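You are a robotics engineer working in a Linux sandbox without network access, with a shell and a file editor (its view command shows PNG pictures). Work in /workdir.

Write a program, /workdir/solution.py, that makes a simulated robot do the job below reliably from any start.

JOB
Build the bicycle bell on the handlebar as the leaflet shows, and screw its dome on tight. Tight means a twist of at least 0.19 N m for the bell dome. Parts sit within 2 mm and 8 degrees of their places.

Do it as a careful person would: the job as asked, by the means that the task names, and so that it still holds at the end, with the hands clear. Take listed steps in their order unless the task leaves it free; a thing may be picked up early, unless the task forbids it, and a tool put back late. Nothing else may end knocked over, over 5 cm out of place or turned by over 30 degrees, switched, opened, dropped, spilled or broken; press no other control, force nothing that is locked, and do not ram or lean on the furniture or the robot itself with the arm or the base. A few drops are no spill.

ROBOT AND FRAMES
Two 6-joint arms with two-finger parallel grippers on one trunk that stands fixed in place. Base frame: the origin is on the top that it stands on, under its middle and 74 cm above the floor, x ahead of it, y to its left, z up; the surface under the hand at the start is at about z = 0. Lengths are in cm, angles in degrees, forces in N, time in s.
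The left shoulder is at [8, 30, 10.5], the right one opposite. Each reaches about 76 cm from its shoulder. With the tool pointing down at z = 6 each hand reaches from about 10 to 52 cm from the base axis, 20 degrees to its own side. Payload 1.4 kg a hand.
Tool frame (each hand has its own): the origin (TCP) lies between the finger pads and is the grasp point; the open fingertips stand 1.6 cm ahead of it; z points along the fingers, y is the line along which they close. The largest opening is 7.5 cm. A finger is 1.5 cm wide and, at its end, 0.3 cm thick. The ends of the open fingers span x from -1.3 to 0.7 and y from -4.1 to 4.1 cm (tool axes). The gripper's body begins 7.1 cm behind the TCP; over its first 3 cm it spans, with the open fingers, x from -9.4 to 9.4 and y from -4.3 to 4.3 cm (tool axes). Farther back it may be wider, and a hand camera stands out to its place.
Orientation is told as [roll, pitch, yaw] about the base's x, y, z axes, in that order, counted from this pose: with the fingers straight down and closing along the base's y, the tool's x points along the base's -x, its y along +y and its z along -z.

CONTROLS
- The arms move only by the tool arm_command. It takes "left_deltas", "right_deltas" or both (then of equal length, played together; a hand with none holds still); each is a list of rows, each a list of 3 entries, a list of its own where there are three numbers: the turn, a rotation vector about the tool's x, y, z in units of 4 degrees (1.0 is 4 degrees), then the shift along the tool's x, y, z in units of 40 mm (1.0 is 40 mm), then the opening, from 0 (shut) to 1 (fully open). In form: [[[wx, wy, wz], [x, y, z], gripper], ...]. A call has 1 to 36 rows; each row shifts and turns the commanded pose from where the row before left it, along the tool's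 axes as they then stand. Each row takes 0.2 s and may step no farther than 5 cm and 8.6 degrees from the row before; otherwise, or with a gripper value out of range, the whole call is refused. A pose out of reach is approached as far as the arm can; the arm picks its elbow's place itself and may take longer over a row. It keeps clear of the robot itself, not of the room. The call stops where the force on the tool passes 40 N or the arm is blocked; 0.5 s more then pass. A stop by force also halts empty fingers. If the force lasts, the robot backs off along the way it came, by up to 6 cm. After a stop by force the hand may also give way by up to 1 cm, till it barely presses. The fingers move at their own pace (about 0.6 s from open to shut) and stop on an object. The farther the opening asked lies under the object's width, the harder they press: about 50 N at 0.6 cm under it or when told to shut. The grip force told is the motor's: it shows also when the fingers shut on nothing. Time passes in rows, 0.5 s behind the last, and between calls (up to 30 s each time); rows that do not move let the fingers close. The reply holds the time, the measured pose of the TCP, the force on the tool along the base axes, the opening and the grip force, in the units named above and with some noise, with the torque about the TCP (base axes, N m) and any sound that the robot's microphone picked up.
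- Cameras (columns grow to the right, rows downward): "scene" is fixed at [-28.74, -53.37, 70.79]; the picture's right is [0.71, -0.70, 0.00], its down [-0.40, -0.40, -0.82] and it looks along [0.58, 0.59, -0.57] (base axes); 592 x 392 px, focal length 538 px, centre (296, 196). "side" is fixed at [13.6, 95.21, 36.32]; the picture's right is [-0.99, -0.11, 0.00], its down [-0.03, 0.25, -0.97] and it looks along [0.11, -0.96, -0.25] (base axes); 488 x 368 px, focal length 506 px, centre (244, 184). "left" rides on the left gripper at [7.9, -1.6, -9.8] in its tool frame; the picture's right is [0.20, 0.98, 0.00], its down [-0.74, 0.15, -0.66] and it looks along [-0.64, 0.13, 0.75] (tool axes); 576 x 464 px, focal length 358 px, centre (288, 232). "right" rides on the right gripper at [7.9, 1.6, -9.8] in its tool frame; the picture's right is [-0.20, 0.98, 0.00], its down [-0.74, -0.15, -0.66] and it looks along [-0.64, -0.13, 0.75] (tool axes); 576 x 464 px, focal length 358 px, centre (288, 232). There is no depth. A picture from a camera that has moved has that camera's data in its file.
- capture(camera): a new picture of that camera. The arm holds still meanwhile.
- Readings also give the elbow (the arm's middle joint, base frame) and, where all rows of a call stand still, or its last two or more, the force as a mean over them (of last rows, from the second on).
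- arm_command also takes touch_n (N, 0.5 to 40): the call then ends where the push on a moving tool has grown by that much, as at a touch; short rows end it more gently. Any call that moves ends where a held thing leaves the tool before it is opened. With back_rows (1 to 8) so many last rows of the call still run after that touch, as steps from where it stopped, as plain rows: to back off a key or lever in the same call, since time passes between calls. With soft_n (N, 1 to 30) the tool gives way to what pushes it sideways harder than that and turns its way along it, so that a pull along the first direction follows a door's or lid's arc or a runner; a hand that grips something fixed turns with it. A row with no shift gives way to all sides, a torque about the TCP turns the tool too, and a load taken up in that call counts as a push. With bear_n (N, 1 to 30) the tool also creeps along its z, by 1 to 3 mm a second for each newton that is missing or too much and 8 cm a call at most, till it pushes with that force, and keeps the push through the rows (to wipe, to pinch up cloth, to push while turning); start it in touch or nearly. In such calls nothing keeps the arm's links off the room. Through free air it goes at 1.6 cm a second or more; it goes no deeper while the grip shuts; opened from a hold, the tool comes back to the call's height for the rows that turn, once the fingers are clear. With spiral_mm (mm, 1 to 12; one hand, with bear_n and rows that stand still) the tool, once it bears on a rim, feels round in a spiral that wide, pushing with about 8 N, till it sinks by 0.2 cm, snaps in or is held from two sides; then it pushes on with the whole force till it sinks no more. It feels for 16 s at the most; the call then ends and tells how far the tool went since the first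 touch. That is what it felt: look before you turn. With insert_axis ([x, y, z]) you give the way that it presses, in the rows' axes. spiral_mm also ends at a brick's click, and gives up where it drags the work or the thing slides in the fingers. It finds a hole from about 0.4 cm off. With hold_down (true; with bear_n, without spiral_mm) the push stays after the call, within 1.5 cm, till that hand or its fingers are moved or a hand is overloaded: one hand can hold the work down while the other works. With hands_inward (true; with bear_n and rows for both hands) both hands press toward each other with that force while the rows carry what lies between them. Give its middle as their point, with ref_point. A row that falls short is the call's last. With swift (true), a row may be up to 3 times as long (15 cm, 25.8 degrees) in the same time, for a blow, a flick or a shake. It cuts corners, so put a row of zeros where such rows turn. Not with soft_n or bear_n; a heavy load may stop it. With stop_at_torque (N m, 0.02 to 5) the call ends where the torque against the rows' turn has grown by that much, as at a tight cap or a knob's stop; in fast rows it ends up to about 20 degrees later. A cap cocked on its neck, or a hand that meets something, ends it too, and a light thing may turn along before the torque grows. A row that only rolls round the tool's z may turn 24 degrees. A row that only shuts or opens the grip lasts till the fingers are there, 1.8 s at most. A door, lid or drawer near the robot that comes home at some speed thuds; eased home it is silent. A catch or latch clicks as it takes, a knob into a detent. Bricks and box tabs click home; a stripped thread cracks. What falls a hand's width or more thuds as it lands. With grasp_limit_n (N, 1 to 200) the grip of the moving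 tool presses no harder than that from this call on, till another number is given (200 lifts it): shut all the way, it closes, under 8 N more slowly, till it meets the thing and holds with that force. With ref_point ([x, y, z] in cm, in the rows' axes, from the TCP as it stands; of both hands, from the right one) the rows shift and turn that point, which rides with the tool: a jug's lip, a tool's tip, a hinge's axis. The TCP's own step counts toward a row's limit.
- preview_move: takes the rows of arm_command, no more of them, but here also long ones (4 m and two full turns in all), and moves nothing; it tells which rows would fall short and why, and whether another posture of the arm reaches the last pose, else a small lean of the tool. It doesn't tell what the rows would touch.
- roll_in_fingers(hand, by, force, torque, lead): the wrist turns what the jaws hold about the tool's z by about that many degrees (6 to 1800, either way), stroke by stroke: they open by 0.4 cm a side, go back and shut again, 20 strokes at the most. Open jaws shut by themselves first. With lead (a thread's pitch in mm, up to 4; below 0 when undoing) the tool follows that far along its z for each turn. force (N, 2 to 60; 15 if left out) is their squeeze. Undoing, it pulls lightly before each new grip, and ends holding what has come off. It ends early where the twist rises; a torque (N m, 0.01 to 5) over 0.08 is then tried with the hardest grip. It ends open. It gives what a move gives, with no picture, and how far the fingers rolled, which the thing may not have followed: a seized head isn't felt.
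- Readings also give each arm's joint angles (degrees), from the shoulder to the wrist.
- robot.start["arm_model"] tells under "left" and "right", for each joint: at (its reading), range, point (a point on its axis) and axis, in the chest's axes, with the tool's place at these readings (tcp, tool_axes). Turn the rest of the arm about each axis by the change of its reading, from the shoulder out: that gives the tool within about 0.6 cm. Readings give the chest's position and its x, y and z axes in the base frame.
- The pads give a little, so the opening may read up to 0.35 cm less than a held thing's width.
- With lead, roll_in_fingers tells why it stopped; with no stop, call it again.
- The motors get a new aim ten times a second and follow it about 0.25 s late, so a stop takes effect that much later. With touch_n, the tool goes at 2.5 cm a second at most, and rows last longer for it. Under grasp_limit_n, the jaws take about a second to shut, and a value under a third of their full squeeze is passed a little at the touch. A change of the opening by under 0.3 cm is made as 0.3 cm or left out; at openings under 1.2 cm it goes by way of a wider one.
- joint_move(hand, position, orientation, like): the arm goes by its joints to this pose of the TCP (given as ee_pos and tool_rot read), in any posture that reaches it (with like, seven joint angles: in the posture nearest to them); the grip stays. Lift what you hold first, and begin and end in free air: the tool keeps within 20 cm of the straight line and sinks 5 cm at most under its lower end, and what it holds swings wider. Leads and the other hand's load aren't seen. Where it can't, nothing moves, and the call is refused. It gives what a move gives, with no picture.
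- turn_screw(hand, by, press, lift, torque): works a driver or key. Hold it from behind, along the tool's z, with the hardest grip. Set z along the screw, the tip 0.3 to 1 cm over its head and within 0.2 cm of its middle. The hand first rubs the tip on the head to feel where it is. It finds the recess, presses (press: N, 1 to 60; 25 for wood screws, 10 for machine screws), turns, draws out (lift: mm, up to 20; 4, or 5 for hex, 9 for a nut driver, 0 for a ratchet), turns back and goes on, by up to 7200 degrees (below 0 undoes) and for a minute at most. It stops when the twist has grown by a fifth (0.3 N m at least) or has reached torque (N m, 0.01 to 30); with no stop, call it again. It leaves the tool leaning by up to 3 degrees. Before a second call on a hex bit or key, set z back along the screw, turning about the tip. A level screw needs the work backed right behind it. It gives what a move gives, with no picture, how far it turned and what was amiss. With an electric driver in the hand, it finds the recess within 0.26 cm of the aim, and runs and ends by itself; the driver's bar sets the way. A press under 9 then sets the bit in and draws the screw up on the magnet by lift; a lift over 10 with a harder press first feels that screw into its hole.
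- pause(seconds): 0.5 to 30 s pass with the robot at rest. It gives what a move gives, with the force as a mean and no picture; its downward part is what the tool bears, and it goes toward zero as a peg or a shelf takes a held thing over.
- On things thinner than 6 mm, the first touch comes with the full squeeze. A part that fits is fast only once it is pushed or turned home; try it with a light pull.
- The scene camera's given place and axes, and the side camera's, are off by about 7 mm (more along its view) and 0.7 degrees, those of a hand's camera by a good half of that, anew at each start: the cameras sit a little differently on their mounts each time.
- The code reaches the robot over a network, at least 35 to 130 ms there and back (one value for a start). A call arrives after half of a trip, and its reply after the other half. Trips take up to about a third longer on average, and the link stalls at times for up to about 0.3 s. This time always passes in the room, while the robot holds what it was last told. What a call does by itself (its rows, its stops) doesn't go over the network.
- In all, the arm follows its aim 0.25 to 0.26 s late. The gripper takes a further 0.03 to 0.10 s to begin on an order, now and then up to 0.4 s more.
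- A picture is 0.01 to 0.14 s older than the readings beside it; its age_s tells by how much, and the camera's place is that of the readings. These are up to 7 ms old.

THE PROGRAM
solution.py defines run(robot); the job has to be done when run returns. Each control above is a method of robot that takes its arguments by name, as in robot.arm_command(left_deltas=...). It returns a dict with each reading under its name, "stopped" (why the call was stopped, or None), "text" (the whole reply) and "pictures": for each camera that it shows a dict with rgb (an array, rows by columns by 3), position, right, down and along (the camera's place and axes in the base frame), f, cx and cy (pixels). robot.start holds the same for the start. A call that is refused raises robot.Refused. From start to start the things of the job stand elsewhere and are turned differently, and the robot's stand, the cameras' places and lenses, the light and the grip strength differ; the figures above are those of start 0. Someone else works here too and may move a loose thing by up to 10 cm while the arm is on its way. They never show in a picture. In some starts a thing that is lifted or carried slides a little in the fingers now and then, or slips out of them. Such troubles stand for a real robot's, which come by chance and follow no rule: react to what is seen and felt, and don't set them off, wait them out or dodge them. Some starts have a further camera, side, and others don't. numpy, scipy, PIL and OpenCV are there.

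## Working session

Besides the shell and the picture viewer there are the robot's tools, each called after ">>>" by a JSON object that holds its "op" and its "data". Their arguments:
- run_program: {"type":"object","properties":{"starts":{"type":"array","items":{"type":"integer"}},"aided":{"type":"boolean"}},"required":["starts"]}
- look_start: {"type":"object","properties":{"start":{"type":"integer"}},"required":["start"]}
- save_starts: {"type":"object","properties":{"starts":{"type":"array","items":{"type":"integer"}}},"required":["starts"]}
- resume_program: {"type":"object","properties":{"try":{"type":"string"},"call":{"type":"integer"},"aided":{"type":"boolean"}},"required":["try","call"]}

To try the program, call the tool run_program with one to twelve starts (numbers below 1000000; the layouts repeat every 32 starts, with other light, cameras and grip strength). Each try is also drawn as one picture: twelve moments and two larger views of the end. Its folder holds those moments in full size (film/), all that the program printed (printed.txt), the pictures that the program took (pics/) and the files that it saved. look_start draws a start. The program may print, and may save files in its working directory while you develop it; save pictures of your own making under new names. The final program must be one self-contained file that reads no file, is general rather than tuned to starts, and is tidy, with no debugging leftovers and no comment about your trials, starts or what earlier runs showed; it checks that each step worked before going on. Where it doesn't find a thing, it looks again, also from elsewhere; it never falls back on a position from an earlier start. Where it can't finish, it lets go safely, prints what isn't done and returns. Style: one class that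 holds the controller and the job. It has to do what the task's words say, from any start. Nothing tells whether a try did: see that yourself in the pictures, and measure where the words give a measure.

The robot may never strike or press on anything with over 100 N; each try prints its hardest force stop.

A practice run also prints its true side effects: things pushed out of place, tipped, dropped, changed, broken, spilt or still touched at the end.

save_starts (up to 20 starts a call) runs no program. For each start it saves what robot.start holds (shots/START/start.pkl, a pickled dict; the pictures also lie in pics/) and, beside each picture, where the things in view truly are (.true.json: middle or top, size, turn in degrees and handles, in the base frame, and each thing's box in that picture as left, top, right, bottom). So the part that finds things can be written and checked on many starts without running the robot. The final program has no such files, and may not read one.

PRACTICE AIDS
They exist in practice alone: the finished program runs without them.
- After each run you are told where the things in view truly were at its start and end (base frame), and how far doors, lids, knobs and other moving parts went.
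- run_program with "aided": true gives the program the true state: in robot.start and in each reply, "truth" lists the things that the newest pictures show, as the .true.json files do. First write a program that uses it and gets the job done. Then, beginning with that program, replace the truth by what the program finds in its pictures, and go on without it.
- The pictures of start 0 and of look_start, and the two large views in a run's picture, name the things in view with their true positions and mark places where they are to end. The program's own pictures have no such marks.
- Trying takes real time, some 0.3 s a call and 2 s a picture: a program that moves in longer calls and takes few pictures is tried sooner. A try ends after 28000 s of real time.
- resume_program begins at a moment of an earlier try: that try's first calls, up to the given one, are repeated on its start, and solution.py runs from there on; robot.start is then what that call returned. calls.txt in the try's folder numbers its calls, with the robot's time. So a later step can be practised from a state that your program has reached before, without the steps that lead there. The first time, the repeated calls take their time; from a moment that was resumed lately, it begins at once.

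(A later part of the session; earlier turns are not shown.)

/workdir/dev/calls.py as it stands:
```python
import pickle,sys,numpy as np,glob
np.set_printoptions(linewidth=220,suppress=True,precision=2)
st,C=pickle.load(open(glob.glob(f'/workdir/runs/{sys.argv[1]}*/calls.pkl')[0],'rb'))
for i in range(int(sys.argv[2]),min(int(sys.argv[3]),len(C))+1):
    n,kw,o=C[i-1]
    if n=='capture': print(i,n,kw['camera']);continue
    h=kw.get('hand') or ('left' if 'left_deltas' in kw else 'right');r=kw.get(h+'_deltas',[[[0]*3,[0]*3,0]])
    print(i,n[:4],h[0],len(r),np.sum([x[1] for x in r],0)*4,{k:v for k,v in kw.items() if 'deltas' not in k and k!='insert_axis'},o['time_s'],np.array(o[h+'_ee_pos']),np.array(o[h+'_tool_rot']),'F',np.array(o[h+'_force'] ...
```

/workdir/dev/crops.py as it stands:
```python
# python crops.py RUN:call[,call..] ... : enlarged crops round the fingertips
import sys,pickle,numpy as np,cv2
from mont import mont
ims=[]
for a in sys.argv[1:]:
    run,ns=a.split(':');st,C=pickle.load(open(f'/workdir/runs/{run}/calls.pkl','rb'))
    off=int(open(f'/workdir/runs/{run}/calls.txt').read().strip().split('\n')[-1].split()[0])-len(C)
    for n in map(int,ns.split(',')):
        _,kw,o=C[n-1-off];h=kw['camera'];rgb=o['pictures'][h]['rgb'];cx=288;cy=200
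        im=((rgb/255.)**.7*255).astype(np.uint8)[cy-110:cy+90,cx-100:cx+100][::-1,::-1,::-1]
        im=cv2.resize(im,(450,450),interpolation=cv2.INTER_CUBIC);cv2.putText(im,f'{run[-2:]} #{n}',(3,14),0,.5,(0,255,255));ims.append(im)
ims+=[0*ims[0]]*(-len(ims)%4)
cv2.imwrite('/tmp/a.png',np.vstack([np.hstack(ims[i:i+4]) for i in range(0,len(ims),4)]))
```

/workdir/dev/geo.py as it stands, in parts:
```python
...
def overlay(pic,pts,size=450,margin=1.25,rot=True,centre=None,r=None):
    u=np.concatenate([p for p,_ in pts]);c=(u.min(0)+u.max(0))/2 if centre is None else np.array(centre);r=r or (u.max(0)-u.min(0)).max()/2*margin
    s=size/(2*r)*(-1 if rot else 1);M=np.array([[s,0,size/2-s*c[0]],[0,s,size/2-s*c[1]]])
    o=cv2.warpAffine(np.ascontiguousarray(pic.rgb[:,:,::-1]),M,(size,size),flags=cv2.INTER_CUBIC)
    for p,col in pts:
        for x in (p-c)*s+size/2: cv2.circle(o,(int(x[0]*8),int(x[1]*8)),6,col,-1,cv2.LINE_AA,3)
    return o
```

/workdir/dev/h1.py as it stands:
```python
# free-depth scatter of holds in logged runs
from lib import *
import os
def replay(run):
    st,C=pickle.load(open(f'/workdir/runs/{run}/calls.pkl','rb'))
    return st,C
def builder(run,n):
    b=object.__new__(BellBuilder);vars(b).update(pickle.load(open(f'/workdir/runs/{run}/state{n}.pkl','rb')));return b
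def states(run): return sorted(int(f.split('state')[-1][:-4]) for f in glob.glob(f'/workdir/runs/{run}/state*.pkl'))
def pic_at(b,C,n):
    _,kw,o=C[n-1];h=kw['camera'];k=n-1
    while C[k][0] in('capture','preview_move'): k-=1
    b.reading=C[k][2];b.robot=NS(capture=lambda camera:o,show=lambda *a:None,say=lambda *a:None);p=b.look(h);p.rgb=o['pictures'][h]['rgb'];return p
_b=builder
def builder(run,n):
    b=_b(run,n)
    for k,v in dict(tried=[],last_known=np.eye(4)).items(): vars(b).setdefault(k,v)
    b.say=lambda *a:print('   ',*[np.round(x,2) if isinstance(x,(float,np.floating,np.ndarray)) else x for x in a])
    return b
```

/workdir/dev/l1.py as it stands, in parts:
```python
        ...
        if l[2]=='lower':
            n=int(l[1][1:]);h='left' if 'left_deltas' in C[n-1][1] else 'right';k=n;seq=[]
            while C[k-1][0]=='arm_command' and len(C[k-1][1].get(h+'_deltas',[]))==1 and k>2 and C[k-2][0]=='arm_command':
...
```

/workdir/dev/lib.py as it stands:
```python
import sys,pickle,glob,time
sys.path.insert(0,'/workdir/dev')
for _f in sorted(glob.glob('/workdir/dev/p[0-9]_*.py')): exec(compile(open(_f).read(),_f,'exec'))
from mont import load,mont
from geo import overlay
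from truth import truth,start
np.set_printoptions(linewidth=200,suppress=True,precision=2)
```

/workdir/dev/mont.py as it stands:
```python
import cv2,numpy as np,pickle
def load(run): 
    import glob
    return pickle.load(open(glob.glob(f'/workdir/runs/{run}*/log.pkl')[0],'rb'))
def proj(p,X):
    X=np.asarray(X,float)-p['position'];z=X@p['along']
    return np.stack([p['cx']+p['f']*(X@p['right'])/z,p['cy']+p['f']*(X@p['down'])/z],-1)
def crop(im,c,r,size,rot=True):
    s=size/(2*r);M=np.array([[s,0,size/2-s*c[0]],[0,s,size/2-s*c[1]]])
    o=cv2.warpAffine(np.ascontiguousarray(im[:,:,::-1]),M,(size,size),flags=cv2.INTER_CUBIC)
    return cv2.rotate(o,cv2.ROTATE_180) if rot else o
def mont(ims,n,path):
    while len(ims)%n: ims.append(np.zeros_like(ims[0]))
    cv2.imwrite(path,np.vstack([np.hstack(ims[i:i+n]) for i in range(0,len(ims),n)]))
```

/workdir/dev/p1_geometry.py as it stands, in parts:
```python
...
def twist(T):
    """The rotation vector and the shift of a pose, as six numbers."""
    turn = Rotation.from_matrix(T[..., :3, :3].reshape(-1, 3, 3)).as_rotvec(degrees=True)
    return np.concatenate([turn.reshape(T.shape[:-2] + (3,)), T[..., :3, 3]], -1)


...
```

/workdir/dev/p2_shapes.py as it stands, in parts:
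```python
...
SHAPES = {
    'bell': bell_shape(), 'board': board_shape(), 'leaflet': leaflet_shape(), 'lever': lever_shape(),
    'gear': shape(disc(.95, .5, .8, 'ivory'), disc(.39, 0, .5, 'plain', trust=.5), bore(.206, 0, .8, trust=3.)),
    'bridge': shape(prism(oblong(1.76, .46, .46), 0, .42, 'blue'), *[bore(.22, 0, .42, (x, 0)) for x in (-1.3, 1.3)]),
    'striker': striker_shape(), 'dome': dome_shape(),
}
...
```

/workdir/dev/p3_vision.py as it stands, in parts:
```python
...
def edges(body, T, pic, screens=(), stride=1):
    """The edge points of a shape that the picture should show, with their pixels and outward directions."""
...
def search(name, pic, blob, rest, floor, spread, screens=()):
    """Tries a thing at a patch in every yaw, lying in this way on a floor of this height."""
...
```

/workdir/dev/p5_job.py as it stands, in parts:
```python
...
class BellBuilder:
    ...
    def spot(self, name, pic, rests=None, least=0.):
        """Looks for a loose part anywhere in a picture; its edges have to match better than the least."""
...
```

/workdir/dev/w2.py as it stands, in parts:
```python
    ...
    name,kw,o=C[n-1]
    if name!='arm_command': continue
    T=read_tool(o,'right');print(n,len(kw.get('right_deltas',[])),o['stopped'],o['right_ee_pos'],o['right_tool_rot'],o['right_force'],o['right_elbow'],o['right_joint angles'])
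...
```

```bash
cd /workdir/dev; cat shw.py | head -20; python crops.py 033_start84:194,207,216,219,231,238,241,253,260,278,285,301 2>&1 | tail -1 || true; awk '{n=substr($2,2)+0} n>=192 && n<=310' ../runs/033_start84/log.txt | grep -v "rests\|lower free" | cut -c1-170
```

```text
# python shw.py RUN first last [cols] : overlay tiles by index
import sys,cv2,numpy as np,glob
T=[]
for f in sorted(glob.glob(f'/workdir/runs/{sys.argv[1]}/show*.png'),key=lambda f:int(f.split('show')[-1][:-4])):
    im=cv2.imread(f);T+=[im[r:r+300,c:c+300] for r in range(0,im.shape[0],300) for c in range(0,im.shape[1],300)]
T=T[int(sys.argv[2]):int(sys.argv[3])];n=int(sys.argv[4]) if len(sys.argv)>4 else 6
T+=[0*T[0]]*(-len(T)%n)
cv2.imwrite('/tmp/a.png',np.vstack([np.hstack(T[i:i+n]) for i in range(0,len(T),n)]))
KeyError: 'camera'
 238.8 #192 anchor bell 0.66 0.63 [ 0.   -0.02  0.   -0.   -0.    0.  ]
 238.8 #192 inspect lever 0.85 0.57 [ 1.03 -3.3  -1.92  0.    0.02  0.08]
 238.8 #192 plan striker right stop 15 total 4.96 efforts 2.18 1.39 pick [-10.99 -43.4  -27.57  24.49   0.95   1.64] put [ 20.91  36.22 -57.45  16.46  -7.79   2.25] w 4.2
 249.4 #194 anchor bell 0.42 0.74 [-0.06  0.    0.28  0.08  0.09  0.18]
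 249.4 #194 hover striker [ 0.72  0.74 -1.38 -3.33  0.86 -0.03  0.04  0.09] 1.0 [-0.21 -0.34 -0.1  -0.02  0.23  0.05]
 259.1 #201 lower bears [-0.26 -0.09 -0.04 -0.02 -0.11  0.03] 0.42 4.4
 259.8 #202 touch [ 0.    0.   -0.08] 0.03 drift [ 0.06 -0.   -0.28 -0.05  0.07 -0.23]
 261.0 #204 close striker [0.76 0.77] 1.0 [ 0.16  1.53 -1.18 -0.03 -0.06  0.03]
 261.0 #204 true TRUE dz -0.09 free 0.17 tilt 90
 266.9 #211 grip 4.12 51.8
 266.9 #211 off [ 0.   -0.18 -0.   -0.1  -0.    0.16]
 270.6 #213 TROUBLE the striker has slipped out of the fingers
 277.6 #217 spotted striker 0.5 1.0 [ 25.8  103.09 122.51  24.32   3.19   0.24]
 277.6 #217 plan striker left stop 0 total 5.71 efforts 0.39 0.39 pick [  11.07    7.   -114.96   24.26    3.09    1.82] put [  11.07    7.   -114.96   24.26    3.09    1
 291.8 #220 anchor board 0.88 0.1 [ 0.   -0.    0.07 -0.4  -0.11  0.  ]
 291.8 #220 anchor bell 0.58 0.75 [-0.03  0.07  0.05 -0.16  0.11  0.15]
 291.8 #220 hover striker [ 0.47  0.53 -2.56  3.16 -0.82 -0.    0.07  0.28] 0.99 [-2.94  1.61 -3.33 -0.34 -0.67  0.06]
 301.8 #227 lower bears [ 0.14  0.02  0.18 -0.01  0.04 -0.  ] 0.62 4.1
 302.6 #228 touch [ 0.   -0.5  -0.16] -0.0 drift [ 0.03 -0.07 -0.05  0.17 -0.08 -0.25]
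 305.9 #231 close striker [0.43 0.48] 1.0 [-0.89  0.41 -1.04 -0.03  0.02  0.  ]
 305.9 #231 true TRUE dz -0.00 free 0.35 tilt 90
 308.7 #234 lower bears [ 0.2   0.38  0.08 -0.08 -0.05 -0.79] 0.43 4.2
 309.5 #235 TROUBLE a finger has come down on something by the striker
 315.6 #239 spotted striker 0.63 1.0 [ 29.17 111.64 112.05  23.99   2.38   0.29]
 315.6 #239 plan striker left stop 0 total 6.01 efforts 0.69 0.69 pick [  -0.68    1.03 -118.26   23.99    2.8     2.06] put [  -0.68    1.03 -118.26   23.99    2.8     2
 323.1 #241 anchor bell 0.54 0.71 [-0.02  0.09 -0.1  -0.28 -0.    0.1 ]
 323.1 #241 hover striker [ 0.62  0.62  0.03 -1.18  0.47  0.01 -0.   -0.01] 1.0 [ 1.06 -1.23 -1.51 -0.03  0.1   0.09]
 332.4 #248 lower bears [-0.03 -0.05  0.14 -0.01 -0.    0.14] 0.4 3.9
 333.1 #249 touch [ 0.   -0.5  -0.39] 0.14 drift [ 0.02 -0.09  0.1   0.29 -0.05 -0.29]
 336.5 #252 close striker [0.57 0.58] 1.0 [ 0.46 -0.58  0.29  0.09  0.04  0.  ]
 336.5 #252 true TRUE dz -0.05 free 0.18 tilt 90
 340.2 #256 lower bears [ 0.09  0.16 -0.07 -0.08  0.   -0.76] 0.62 5.0
 341.0 #257 TROUBLE a finger has come down on something by the striker
 347.4 #261 spotted striker 0.66 1.0 [ 28.84 110.56 112.77  24.2    2.31   0.14]
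 347.4 #261 plan striker left stop 0 total 6.77 efforts 1.52 1.52 pick [  31.27   19.89 -115.21   23.8     2.16    1.81] put [  31.27   19.89 -115.21   23.8     2.16    1
 355.2 #263 anchor bell 0.5 0.65 [-0.13  0.03 -0.58 -0.38 -0.01  0.32]
 355.2 #263 hover striker [ 0.63  0.64  2.02  0.32 -0.28 -0.    0.02  0.07] 0.97 [ 1.37 -0.83 -0.26 -0.07  0.08  0.05]
 366.0 #271 lower bears [ 0.02  0.12  0.04 -0.04 -0.02 -0.07] 0.84 4.5
 366.8 #272 touch [-2.    0.   -0.15] -0.07 drift [ 0.13 -0.03  0.58  0.33 -0.28 -0.42]
 370.4 #275 close striker [0.61 0.64] 1.0 [ 0.93 -0.54 -0.38  0.1   0.1   0.  ]
 370.4 #275 true TRUE dz -0.07 free 0.06 tilt 90
 375.4 #281 lower bears [-0.34  0.18  0.32 -0.16 -0.09 -0.41] 0.92 3.8
 376.1 #282 TROUBLE a finger has come down on something by the striker
 382.4 #286 spotted striker 0.61 1.0 [ 29.51 111.55 112.5   24.46   2.46   0.16]
 382.4 #286 plan striker right stop 0 total 6.85 efforts 1.61 1.61 pick [ 22.84 -35.32  58.66  24.02   2.23   1.76] put [ 22.84 -35.32  58.66  24.02   2.23   1.76] w 0.78
 395.6 #289 anchor bell 0.33 0.33 [ 0.08 -0.02  0.3   0.38  0.32  0.11]
 395.6 #289 hover striker [ 0.46  0.47 -1.29  0.39 -0.36 -0.04 -0.05  0.05] 1.0 [-1.52 -1.2  -1.91 -0.3  -0.03  0.17]
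 405.4 #295 lower bears [-0.37  0.1  -0.05  0.09 -0.01  0.11] 0.18 3.7
 406.2 #296 touch [ 0.   -0.5  -0.17] 0.11 drift [-0.08  0.02 -0.3  -0.36 -0.17 -0.28]
 409.6 #299 close striker [0.43 0.46] 0.97 [-0.04 -0.16 -0.9  -0.05  0.1   0.01]
 409.6 #299 true TRUE dz -0.05 free 0.06 tilt 90
 414.8 #305 grip 0.0 40.1
 414.8 #305 TROUBLE the fingers missed the striker
 423.7 #309 spotted striker 0.47 1.0 [-172.18   45.78    1.27   25.15    4.51    1.82]
 423.7 #309 plan striker left stop 0 total 5.34 efforts 0.09 0.09 pick [   0.      0.   -119.78   25.05    4.67    2.5 ] put [   0.      0.   -119.78   25.05    4.67    2
```

```bash
cd /workdir/dev; python crops.py 033_start84:194,204,220,231,241,252,263,275,289,299 033_start73:238,240; python calls.py 033_start84 208 213 | cut -c1-220
```

```text
208 arm_ r 1 [ 0.16 -0.02  0.15] {} 264.4 [24.62  0.49  2.7 ] [ -3.3 -43.9 -26.9] F [-0.6  0.1  0.5] T [-0.01 -0.01  0.02] 5.29 0.0 
209 arm_ r 1 [0.16 0.04 0.16] {} 265.2 [24.6   0.66  2.42] [ -2.9 -43.9 -27. ] F [-0.2  1.3  0. ] T [-0.01  0.02  0.02] 5.29 0.0 
210 arm_ r 1 [ 0.07 -0.03  0.14] {} 266.0 [24.66  0.54  2.26] [ -3.1 -43.9 -27. ] F [ 0.1  1.  -0.1] T [ 0.03 -0.01 -0.02] 5.29 0.1 
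211 arm_ r 1 [0 0 0] {} 266.9 [24.54  0.7   2.28] [ -2.7 -43.9 -27.1] F [-0.3  3.1  1.1] T [-0.05  0.01 -0.02] 4.12 51.8 
212 arm_ r 6 [-2.42 -0.12 -2.52] {} 268.7 [24.66  0.58  5.13] [ -3.6 -44.  -26.6] F [-1.1 -0.7 -1. ] T [ 0.01  0.   -0.01] 4.12 51.7 
213 arm_ r 35 [-15.74 -11.93  -0.33] {} 270.6 [24.7  0.4 12.5] [  9.7 -43.9 -36.1] F [ 0.2 -1.8 -1.3] T [ 0.03 -0.01  0.03] 3.14 0.1 stopped in row 6 (right hand): the held thing left the tool; the commanded pose is now 
```

View /tmp/a.png

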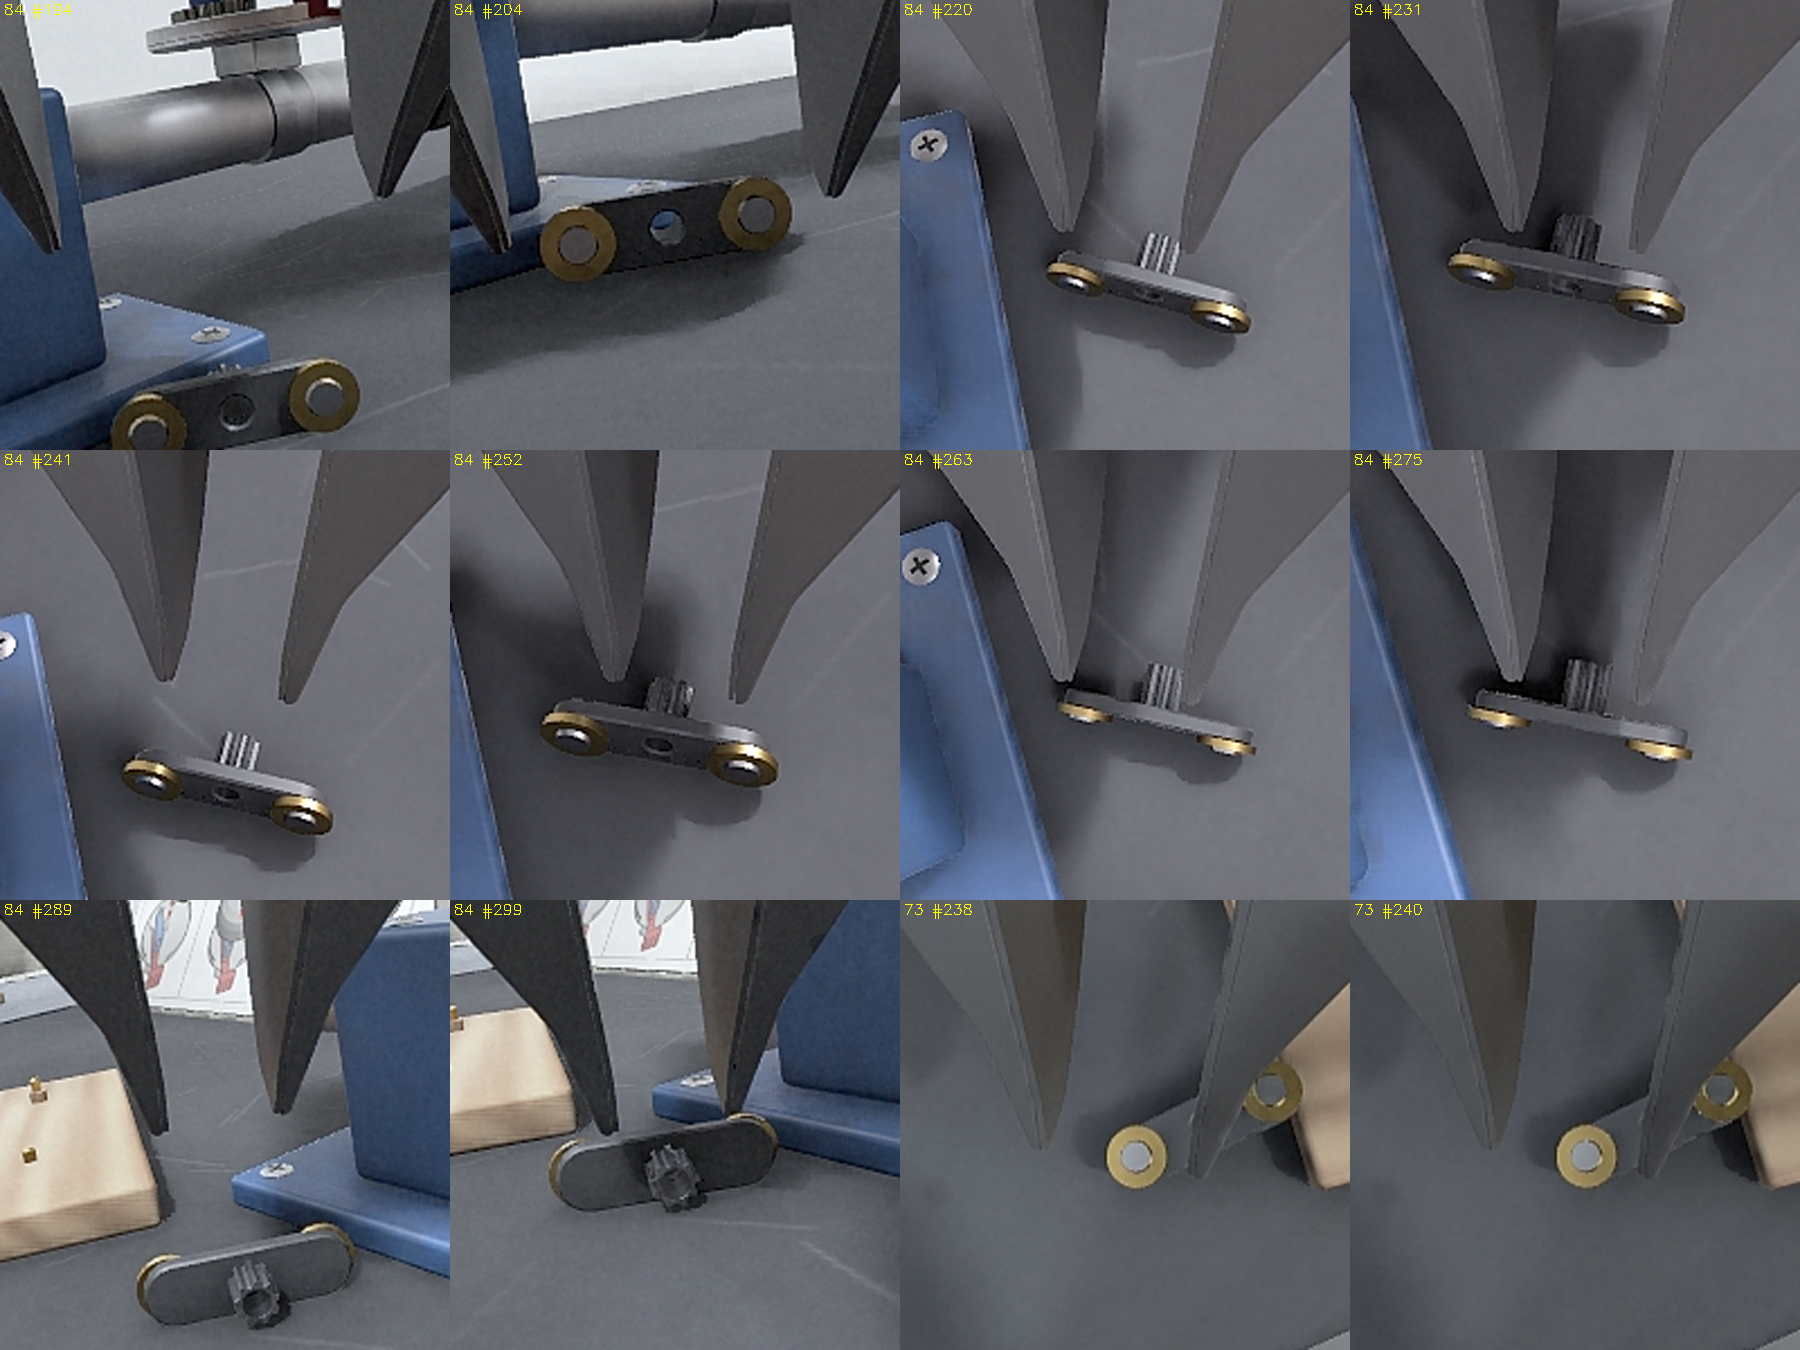

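```bash
cd /workdir/dev; L(){ awk -v a=$2 -v b=$3 '{n=substr($2,2)+0} n>=a && n<=b' ../runs/$1/log.txt | grep -v "rests\|lower free" | cut -c1-150; }; L 033_start83 291 356; python calls.py 033_start83 308 311 | cut -c1-200;  python calls.py 033_start83 332 335 | cut -c1-200; L 033_start93 199 222;  python calls.py 033_start93 218 221 | cut -c1-200
cat > L.sh <<'E'
awk -v a=$2 -v b=$3 '{n=substr($2,2)+0} n>=a && n<=b' /workdir/runs/$1/log.txt | grep -v "rests\|lower free" | cut -c1-${4:-150}
E
```

```text
 440.7 #291 plan striker right stop 14 total 1.5 efforts 0.08 0.09 pick [-0.   -0.   19.89 13.61 -8.02  2.51] put [  0.     0.   -25.    14.53   6.47 
 447.1 #293 hover striker [ 0.82  0.83 -0.87  0.34 -0.12 -0.11 -0.04  0.17] 0.73 [-0.02 -0.15 -2.35  0.03 -0.09  0.11]
 456.1 #300 lower bears [-0.28  0.07  0.01 -0.03 -0.04  0.01] 0.38 5.8
 456.9 #301 touch [-1.5 -0.5 -0.9] 0.01 drift [ 0.    0.    0.    0.    0.   -0.11]
 460.6 #304 close striker [0.71 0.71] 0.7 [ 0.13  0.01 -0.15  0.06 -0.04  0.  ]
 460.6 #304 true TRUE dz -0.03 free 0.05 tilt 0
 464.8 #309 grip 1.15 46.8
 464.8 #309 off [-0.    0.03 -0.   -0.    0.   -0.06]
 466.5 #310 tight route [-1.66 -1.66 -1.66 -1.66 -1.84 -2.23]
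 467.1 #311 TROUBLE the striker has slipped out of the fingers
 473.4 #315 spotted striker 0.5 1.0 [ -40.3  -175.17   -1.46   12.36  -10.06    1.76]
 473.4 #315 plan striker right stop 0 total 5.33 efforts 0.08 0.08 pick [ 0.   -0.   64.09 12.45 -9.88  2.5 ] put [ 0.   -0.   64.09 12.45 -9.88  2.5 
 480.1 #317 hover striker [ 0.54  0.55  1.52 -0.88 -0.1  -0.04 -0.06  0.08] 1.0 [ 1.05 -0.28 -0.56  0.07 -0.16  0.18]
 488.6 #323 lower bears [ 0.06  0.09 -0.01 -0.03 -0.    0.04] 0.19 5.0
 489.4 #324 touch [ 1.    1.   -0.89] 0.04 drift [ 0.    0.    0.    0.    0.   -0.19]
 493.1 #327 close striker [0.45 0.46] 0.96 [ 0.3  -0.11 -0.37 -0.11 -0.01  0.  ]
 493.1 #327 true TRUE dz -0.02 free 0.02 tilt 180
 497.4 #332 grip 0.68 52.8
 497.4 #332 off [ 0.   -0.09 -0.   -0.03  0.   -0.05]
 498.9 #334 hold striker [0.5  0.53] [-0.22 -1.53 -0.39  0.1   0.02 -0.  ] TRUE dz -0.02 free 0.08 tilt 180
 498.9 #334 meeting 4.12 0.37 [26.24  0.58 18.43] (array([ 0.,  1., -0.]), array([-1. ,  0. ,  0.1])) (array([ 0.1, -1. , -0. ]), array([-1. , -0.1,  
 504.9 #335 TROUBLE the striker has slipped out of the fingers
 515.0 #341 spotted striker 0.56 1.0 [-35.68 174.31   3.12  12.26 -10.16   1.67]
 515.0 #341 plan striker right stop 0 total 5.33 efforts 0.08 0.08 pick [  0.    -0.    23.14  12.34 -10.03   2.49] put [  0.    -0.    23.14  12.34 -
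 522.1 #343 hover striker [ 0.31  0.3   0.35 -0.75  0.13 -0.02 -0.    0.03] 1.0 [ 0.2  -0.35  1.69 -0.02 -0.03  0.02]
 522.1 #343 TROUBLE the striker is no longer where it was
 533.6 #349 spotted striker 0.56 1.0 [-35.49 174.48   3.45  12.28 -10.14   1.64]
 533.6 #349 plan striker left stop 0 total 5.37 efforts 0.12 0.12 pick [   0.      0.   -157.     12.24  -10.08    2.5 ] put [   0.      0.   -157.   
 548.3 #352 hover striker [ 0.3   0.34  0.14  0.79 -0.06  0.1   0.07  0.22] 1.0 [-1.02  0.67  1.7  -0.45 -0.71  0.28]
 548.3 #352 TROUBLE the striker is no longer where it was
 554.4 #356 spotted striker 0.57 0.64 [175.2   38.4   -5.29  12.19 -10.74   1.96]
 554.4 #356 plan striker right stop 0 total 5.33 efforts 0.08 0.08 pick [  0.     0.    69.72  11.91 -10.88   2.5 ] put [  0.     0.    69.72  11.91 -
308 arm_ r 1 [-0.02 -0.03  0.14] {} 463.9 [13.87 -7.24  2.82] [ 2.1 -0.6 16.8] F [ 0.2 -0.3 -0.3] T [-0.02  0.02 -0.03] 2.23 0.1 
309 arm_ r 1 [0 0 0] {} 464.8 [13.84 -7.24  2.83] [ 2.1 -0.6 16.9] F [0.5 0.  0.1] T [-0.01  0.02 -0.03] 1.15 46.8 
310 arm_ r 6 [-0.    0.09 -3.51] {} 466.5 [13.79 -7.34  5.96] [ 2.  -0.4 16.9] F [-0.4  0.6 -0.2] T [0.01 0.02 0.02] 1.26 0.5 
311 arm_ r 9 [-0.54 14.32  0.09] {} 467.1 [13.8  -7.32  5.95] [ 2.  -0.4 16.9] F [0.5 0.1 0. ] T [ 0.01 -0.01 -0.02] 0.26 0.0 stopped in row 1 (right hand): the held thing left the tool; the commanded
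332 arm_ r 1 [0 0 0] {} 497.4 [12.46 -9.18  2.79] [ 1.4 -1.9 62.7] F [0.1 0.6 1.1] T [-0.01 -0.02  0.  ] 0.68 52.8 
333 arm_ r 5 [-0.07  0.08 -3.51] {} 498.9 [12.4  -9.26  6.  ] [ 1.3 -1.6 62.8] F [-0.6  0.8  0. ] T [ 0.02  0.02 -0.03] 0.68 53.2 
334 capture right
335 arm_ r 33 [-22.11   9.25  -9.98] {} 504.9 [12.34 -9.17 16.23] [ 1.6 -2.4 62.2] F [ 0.  -0.7 -0.5] T [0.01 0.03 0.  ] 0.0 38.5 stopped in row 8 (right hand): the held thing left the tool; the comma
 273.3 #199 hover striker [ 0.24  0.25  2.38  2.18  1.64 -0.05 -0.06  0.15] 1.0 [ 0.53  0.32 -5.96 -0.16  0.19  0.09]
 273.3 #199 spotted striker 0.7 1.0 [ 3.81 -1.19 25.41 17.21 -2.97  0.19]
 273.3 #199 plan striker right stop 1 total 0.31 efforts 0.09 0.22 pick [  4.03  -2.55 115.37  17.24  -2.87   2.49] put [ -0.01  -4.    -0.2   30.27 -
 276.8 #201 hover striker [ 0.69  0.7   1.18  0.47 -0.09  0.   -0.02  0.07] 1.0 [ 1.11  0.01  1.73 -0.19 -0.31  0.33]
 289.1 #209 lower bears [-0.14 -0.01 -0.08 -0.   -0.02  0.04] 0.45 5.3
 289.9 #210 touch [ 0.    0.   -0.85] 0.04 drift [ 0.    0.    0.    0.    0.   -0.33]
 291.5 #212 close striker [0.63 0.67] 1.0 [ 0.48 -0.08 -0.39  0.01  0.01  0.  ]
 291.5 #212 true TRUE dz -0.03 free 0.11 tilt 0
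 298.2 #219 grip 4.11 53.9
 298.2 #219 off [ 0.   -0.06 -0.   -0.03 -0.   -0.13]
 301.5 #221 TROUBLE the striker has slipped out of the fingers
218 arm_ r 1 [0.04 0.01 0.15] {} 296.7 [17.31 -3.5   2.78] [  0.   -4.2 113.7] F [-0.2  0.2  0.1] T [0.01 0.   0.01] 5.3 0.0 
219 arm_ r 1 [0 0 0] {} 298.2 [17.3  -3.48  2.78] [  0.   -4.3 113.4] F [0.9 0.  1. ] T [ 0.   -0.01  0.03] 4.11 53.9 
220 arm_ r 5 [-0.25  0.01 -3.49] {} 299.8 [17.31 -3.64  5.96] [  0.4  -3.8 113.4] F [ 0.3 -0.2 -1.3] T [ 0.03 -0.02  0.  ] 4.11 54.1 
221 arm_ r 26 [  3.22 -15.42  -7.99] {} 301.5 [17.37 -3.63 12.34] [  0.2  -3.8 113.6] F [0.3 1.1 0.4] T [0.02 0.02 0.  ] 3.43 0.1 stopped in row 5 (right hand): the held thing left the tool; the comma
```

```bash
cd /workdir/dev; cat > a2.py <<'E'
from h1 import *
ims=[]
run='033_start83';st,C=replay(run);b=builder(run,states(run)[0]);print(states(run)[:3],twist(b.places['gear']))
G=b.places.pop('gear')
for n in range(1,29):
    if C[n-1][0]!='capture': continue
    p=pic_at(b,C,n)
    ok=b.spot('gear',p)
    if ok:
        T=b.places.pop('gear');e=edges(SHAPES['gear'],T,p,stride=2)
        ims.append(overlay(p,[(e.pixels,(0,255,0))],450,r=90));print(n,twist(T))
n=128;p=pic_at(b,C,n);ims.append(overlay(p,[(edges(SHAPES['gear'],G,p,stride=2).pixels,(0,255,0))],450,r=130))
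mont(ims,4,'/tmp/a.png')
E
./py a2.py | grep -v rests
```

```text
[28, 33, 47] [  44.75 -105.03  -96.08   31.5    14.13    1.82]
    spotted gear 0.53 1.0 [  44.75 -105.03  -96.08   31.52   14.15    1.79]
11 [  44.75 -105.03  -96.08   31.5    14.13    1.82]
```

View /tmp/a.png

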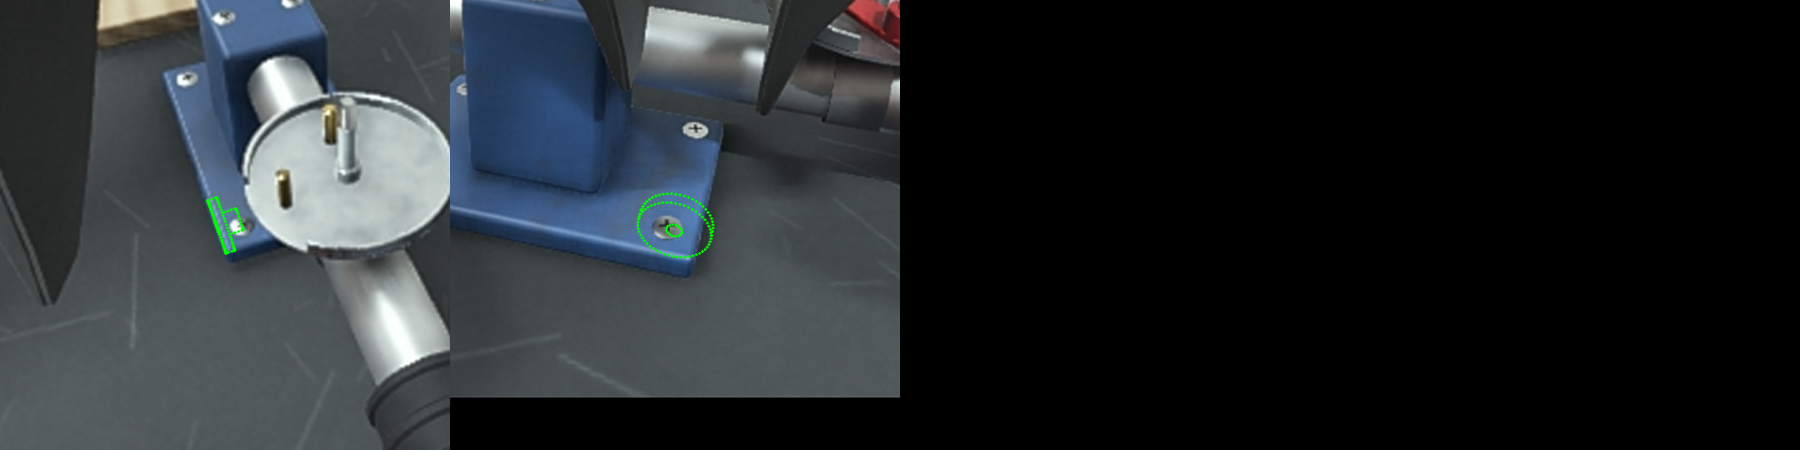

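```bash
cd /workdir/dev; cat > a3.py <<'E'
import re,glob,numpy as np
np.set_printoptions(precision=2,suppress=True,linewidth=200)
R=[]
for f in sorted(glob.glob('/workdir/runs/03[0-3]*/log.txt')):
    seq=[]
    for l in open(f):
        m=re.search(r'anchor bell (\S+) (\S+) \[(.*)\]',l)
        if m: a=[float(m[1]),float(m[2]),*map(float,m[3].split())]
        if 'line up' in l:
            h=float(l.split()[4]);seq.append([h,*a])
        if 'plan ' in l or 'home?' in l or 'start [' in l:
            for i,s in enumerate(seq): R.append([i,s[0]==seq[i-1][0],*s])
            seq=[]
R=np.array(R)
for lo,hi in((0,.33),(.33,.42),(.42,.52),(.52,.62),(.62,1)):
    k=(R[:,3]>=lo)&(R[:,3]<hi)
    print(lo,hi,*[(int(m.sum()),np.sqrt((R[m,5:]**2).mean(0))) for m in (k&(R[:,0]==0)&(R[:,2]>3),k&(R[:,0]>0)&(R[:,1]==0),k&(R[:,0]>0)&(R[:,1]==1))],sep='\n   ')
E
python a3.py
```

```text
0
   0.33
   (0, array([nan, nan, nan, nan, nan, nan]))
   (4, array([0.4 , 0.71, 0.35, 0.04, 0.08, 0.14]))
   (13, array([0.33, 0.28, 0.26, 0.07, 0.06, 0.08]))
0.33
   0.42
   (5, array([0.47, 0.26, 0.13, 0.13, 0.11, 0.09]))
   (8, array([0.47, 0.67, 0.42, 0.08, 0.08, 0.07]))
   (10, array([0.27, 0.38, 0.16, 0.06, 0.06, 0.08]))
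0.42
   0.52
   (19, array([0.3 , 0.62, 0.25, 0.16, 0.11, 0.11]))
   (9, array([0.23, 0.44, 0.22, 0.05, 0.08, 0.05]))
   (36, array([0.19, 0.29, 0.17, 0.06, 0.06, 0.05]))
0.52
   0.62
   (14, array([0.38, 0.52, 0.24, 0.2 , 0.15, 0.1 ]))
   (15, array([0.21, 0.18, 0.25, 0.09, 0.07, 0.05]))
   (40, array([0.21, 0.19, 0.21, 0.06, 0.07, 0.03]))
0.62
   1
   (20, array([0.36, 0.33, 0.22, 0.21, 0.1 , 0.09]))
   (14, array([0.13, 0.08, 0.16, 0.07, 0.06, 0.04]))
   (23, array([0.15, 0.11, 0.12, 0.06, 0.05, 0.03]))/workdir/dev/a3.py:17: RuntimeWarning: Mean of empty slice.
  print(lo,hi,*[(int(m.sum()),np.sqrt((R[m,5:]**2).mean(0))) for m in (k&(R[:,0]==0)&(R[:,2]>3),k&(R[:,0]>0)&(R[:,1]==0),k&(R[:,0]>0)&(R[:,1]==1))],sep='\n   ')
numpy/_core/_methods.py:136: RuntimeWarning: invalid value encountered in divide
  ret = um.true_divide(
```

```bash
cd /workdir/dev; cat ed.py; mkdir -p bak033; cp p[0-9]_*.py bak033/; cat > f1.py <<'E'
from h1 import *
for r in (71,73,80,83,84,93,106):
    st,C=replay(f'033_start{r}');F=[]
    for i,(n,kw,o) in enumerate(C):
        if n=='arm_command':
            h='left' if 'left_deltas' in kw else 'right';F.append((round(norm(o[h+'_force']),1),i+1,*[k[:4] for k in kw if 'deltas' not in k]))
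    print(r,sorted(F)[::-1][:9])
E
./py f1.py; cat t12.py
```

```text
"""edit helpers: meth(name,text) replaces/adds a method in p5, sub(file,old,new)"""
import re,glob
def path(k): return glob.glob(f'/workdir/dev/p{k}_*.py')[0]
def sub(k,old,new,count=1):
    s=open(path(k)).read();assert old in s,('missing',old);open(path(k),'w').write(s.replace(old,new) if count==0 else s.replace(old,new,count))
def span(s,name,ind):
    m=re.search(rf'^{ind}def {name}\(',s,re.M)
    if not m: return None
    n=re.search(rf'\n\n+(?={ind}(def |# -- )|\S)',s[m.start():])
    return m.start(),m.start()+(n.start() if n else len(s)-m.start())
def meth(text,after=None,k=5):
    text=text.strip('\n');ind=text[:len(text)-len(text.lstrip())];name=re.search(r'def (\w+)',text).group(1)
    s=open(path(k)).read();sp=span(s,name,ind)
    if sp: s=s[:sp[0]]+text+s[sp[1]:]
    else: e=span(s,after,ind)[1];s=s[:e]+('\n\n' if ind else '\n\n\n')+text+s[e:]
    open(path(k),'w').write(s)
def drop(name,k=5,ind='    '):
    s=open(path(k)).read();a,b=span(s,name,ind);open(path(k),'w').write(s[:a].rstrip('\n')+s[b:])
71 [(np.float64(8.0), 332, 'bear', 'stop'), (np.float64(7.0), 341), (np.float64(6.9), 73), (np.float64(6.6), 205), (np.float64(6.0), 342), (np.float64(5.9), 339), (np.float64(5.6), 333), (np.float64(5.6), 234), (np.float64(5.6), 38)]
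73 [(np.float64(8.8), 503, 'bear', 'stop'), (np.float64(7.8), 278), (np.float64(7.1), 513), (np.float64(7.0), 500), (np.float64(6.7), 227), (np.float64(6.6), 136), (np.float64(6.2), 277), (np.float64(6.0), 72), (np.float64(5.7), 504)]
80 [(np.float64(8.6), 596), (np.float64(7.3), 534), (np.float64(7.2), 396), (np.float64(6.5), 456), (np.float64(6.3), 232), (np.float64(6.0), 574), (np.float64(6.0), 114), (np.float64(5.9), 522), (np.float64(5.8), 608)]
83 [(np.float64(30.4), 44), (np.float64(26.5), 41), (np.float64(24.8), 43), (np.float64(24.1), 42), (np.float64(8.1), 581), (np.float64(7.9), 570, 'bear', 'stop'), (np.float64(7.8), 582), (np.float64(7.8), 39), (np.float64(6.9), 288)]
84 [(np.float64(9.4), 465, 'bear', 'stop'), (np.float64(8.0), 464, 'bear'), (np.float64(7.8), 476), (np.float64(7.4), 475), (np.float64(7.1), 395), (np.float64(6.8), 149), (np.float64(5.9), 473), (np.float64(5.6), 466), (np.float64(5.5), 474)]
93 [(np.float64(7.4), 281), (np.float64(7.3), 175), (np.float64(6.8), 344, 'bear', 'stop'), (np.float64(6.1), 351), (np.float64(5.7), 352), (np.float64(5.6), 209), (np.float64(5.3), 343, 'bear'), (np.float64(5.3), 258), (np.float64(5.2), 280)]
106 [(np.float64(8.9), 292, 'bear', 'stop'), (np.float64(6.8), 291, 'bear'), (np.float64(6.5), 289), (np.float64(5.9), 301), (np.float64(5.8), 36), (np.float64(5.7), 300), (np.float64(5.3), 293), (np.float64(4.9), 132), (np.float64(4.8), 79)]
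from t8 import *
for r in RUNS[int(sys.argv[1])::2]:
    if len(sys.argv)>2 and str(num(r)) not in sys.argv[2].split(','): continue
    b,P=cal(r);b.places=pickle.load(open(f'cal/places{num(r)}.pkl','rb'));out=f'{num(r):2d} '
    for a in b.arms.values(): a.drift=np.eye(4)
    def say(*a):
        global out
        out+=f"| {a[1][:2]} {a[2][0]}{'H' if a[4]==0 else '*' if a[4]>1 else ' '} {a[6]:.1f}={a[8]:.1f}+{a[9]:.1f} w{a[15]:.1f}"
    b.say=say;t=time.time()
    for n in PARTS:
        if n not in b.places: b.places[n]=b.places['bell']@PARTS[n].seat;continue
        try: b.plan(n)
        except Trouble as e: out+=f'| {n} NONE'
        b.places[n]=b.places['bell']@PARTS[n].seat
    print(out,f'{time.time()-t:.0f}s')
```

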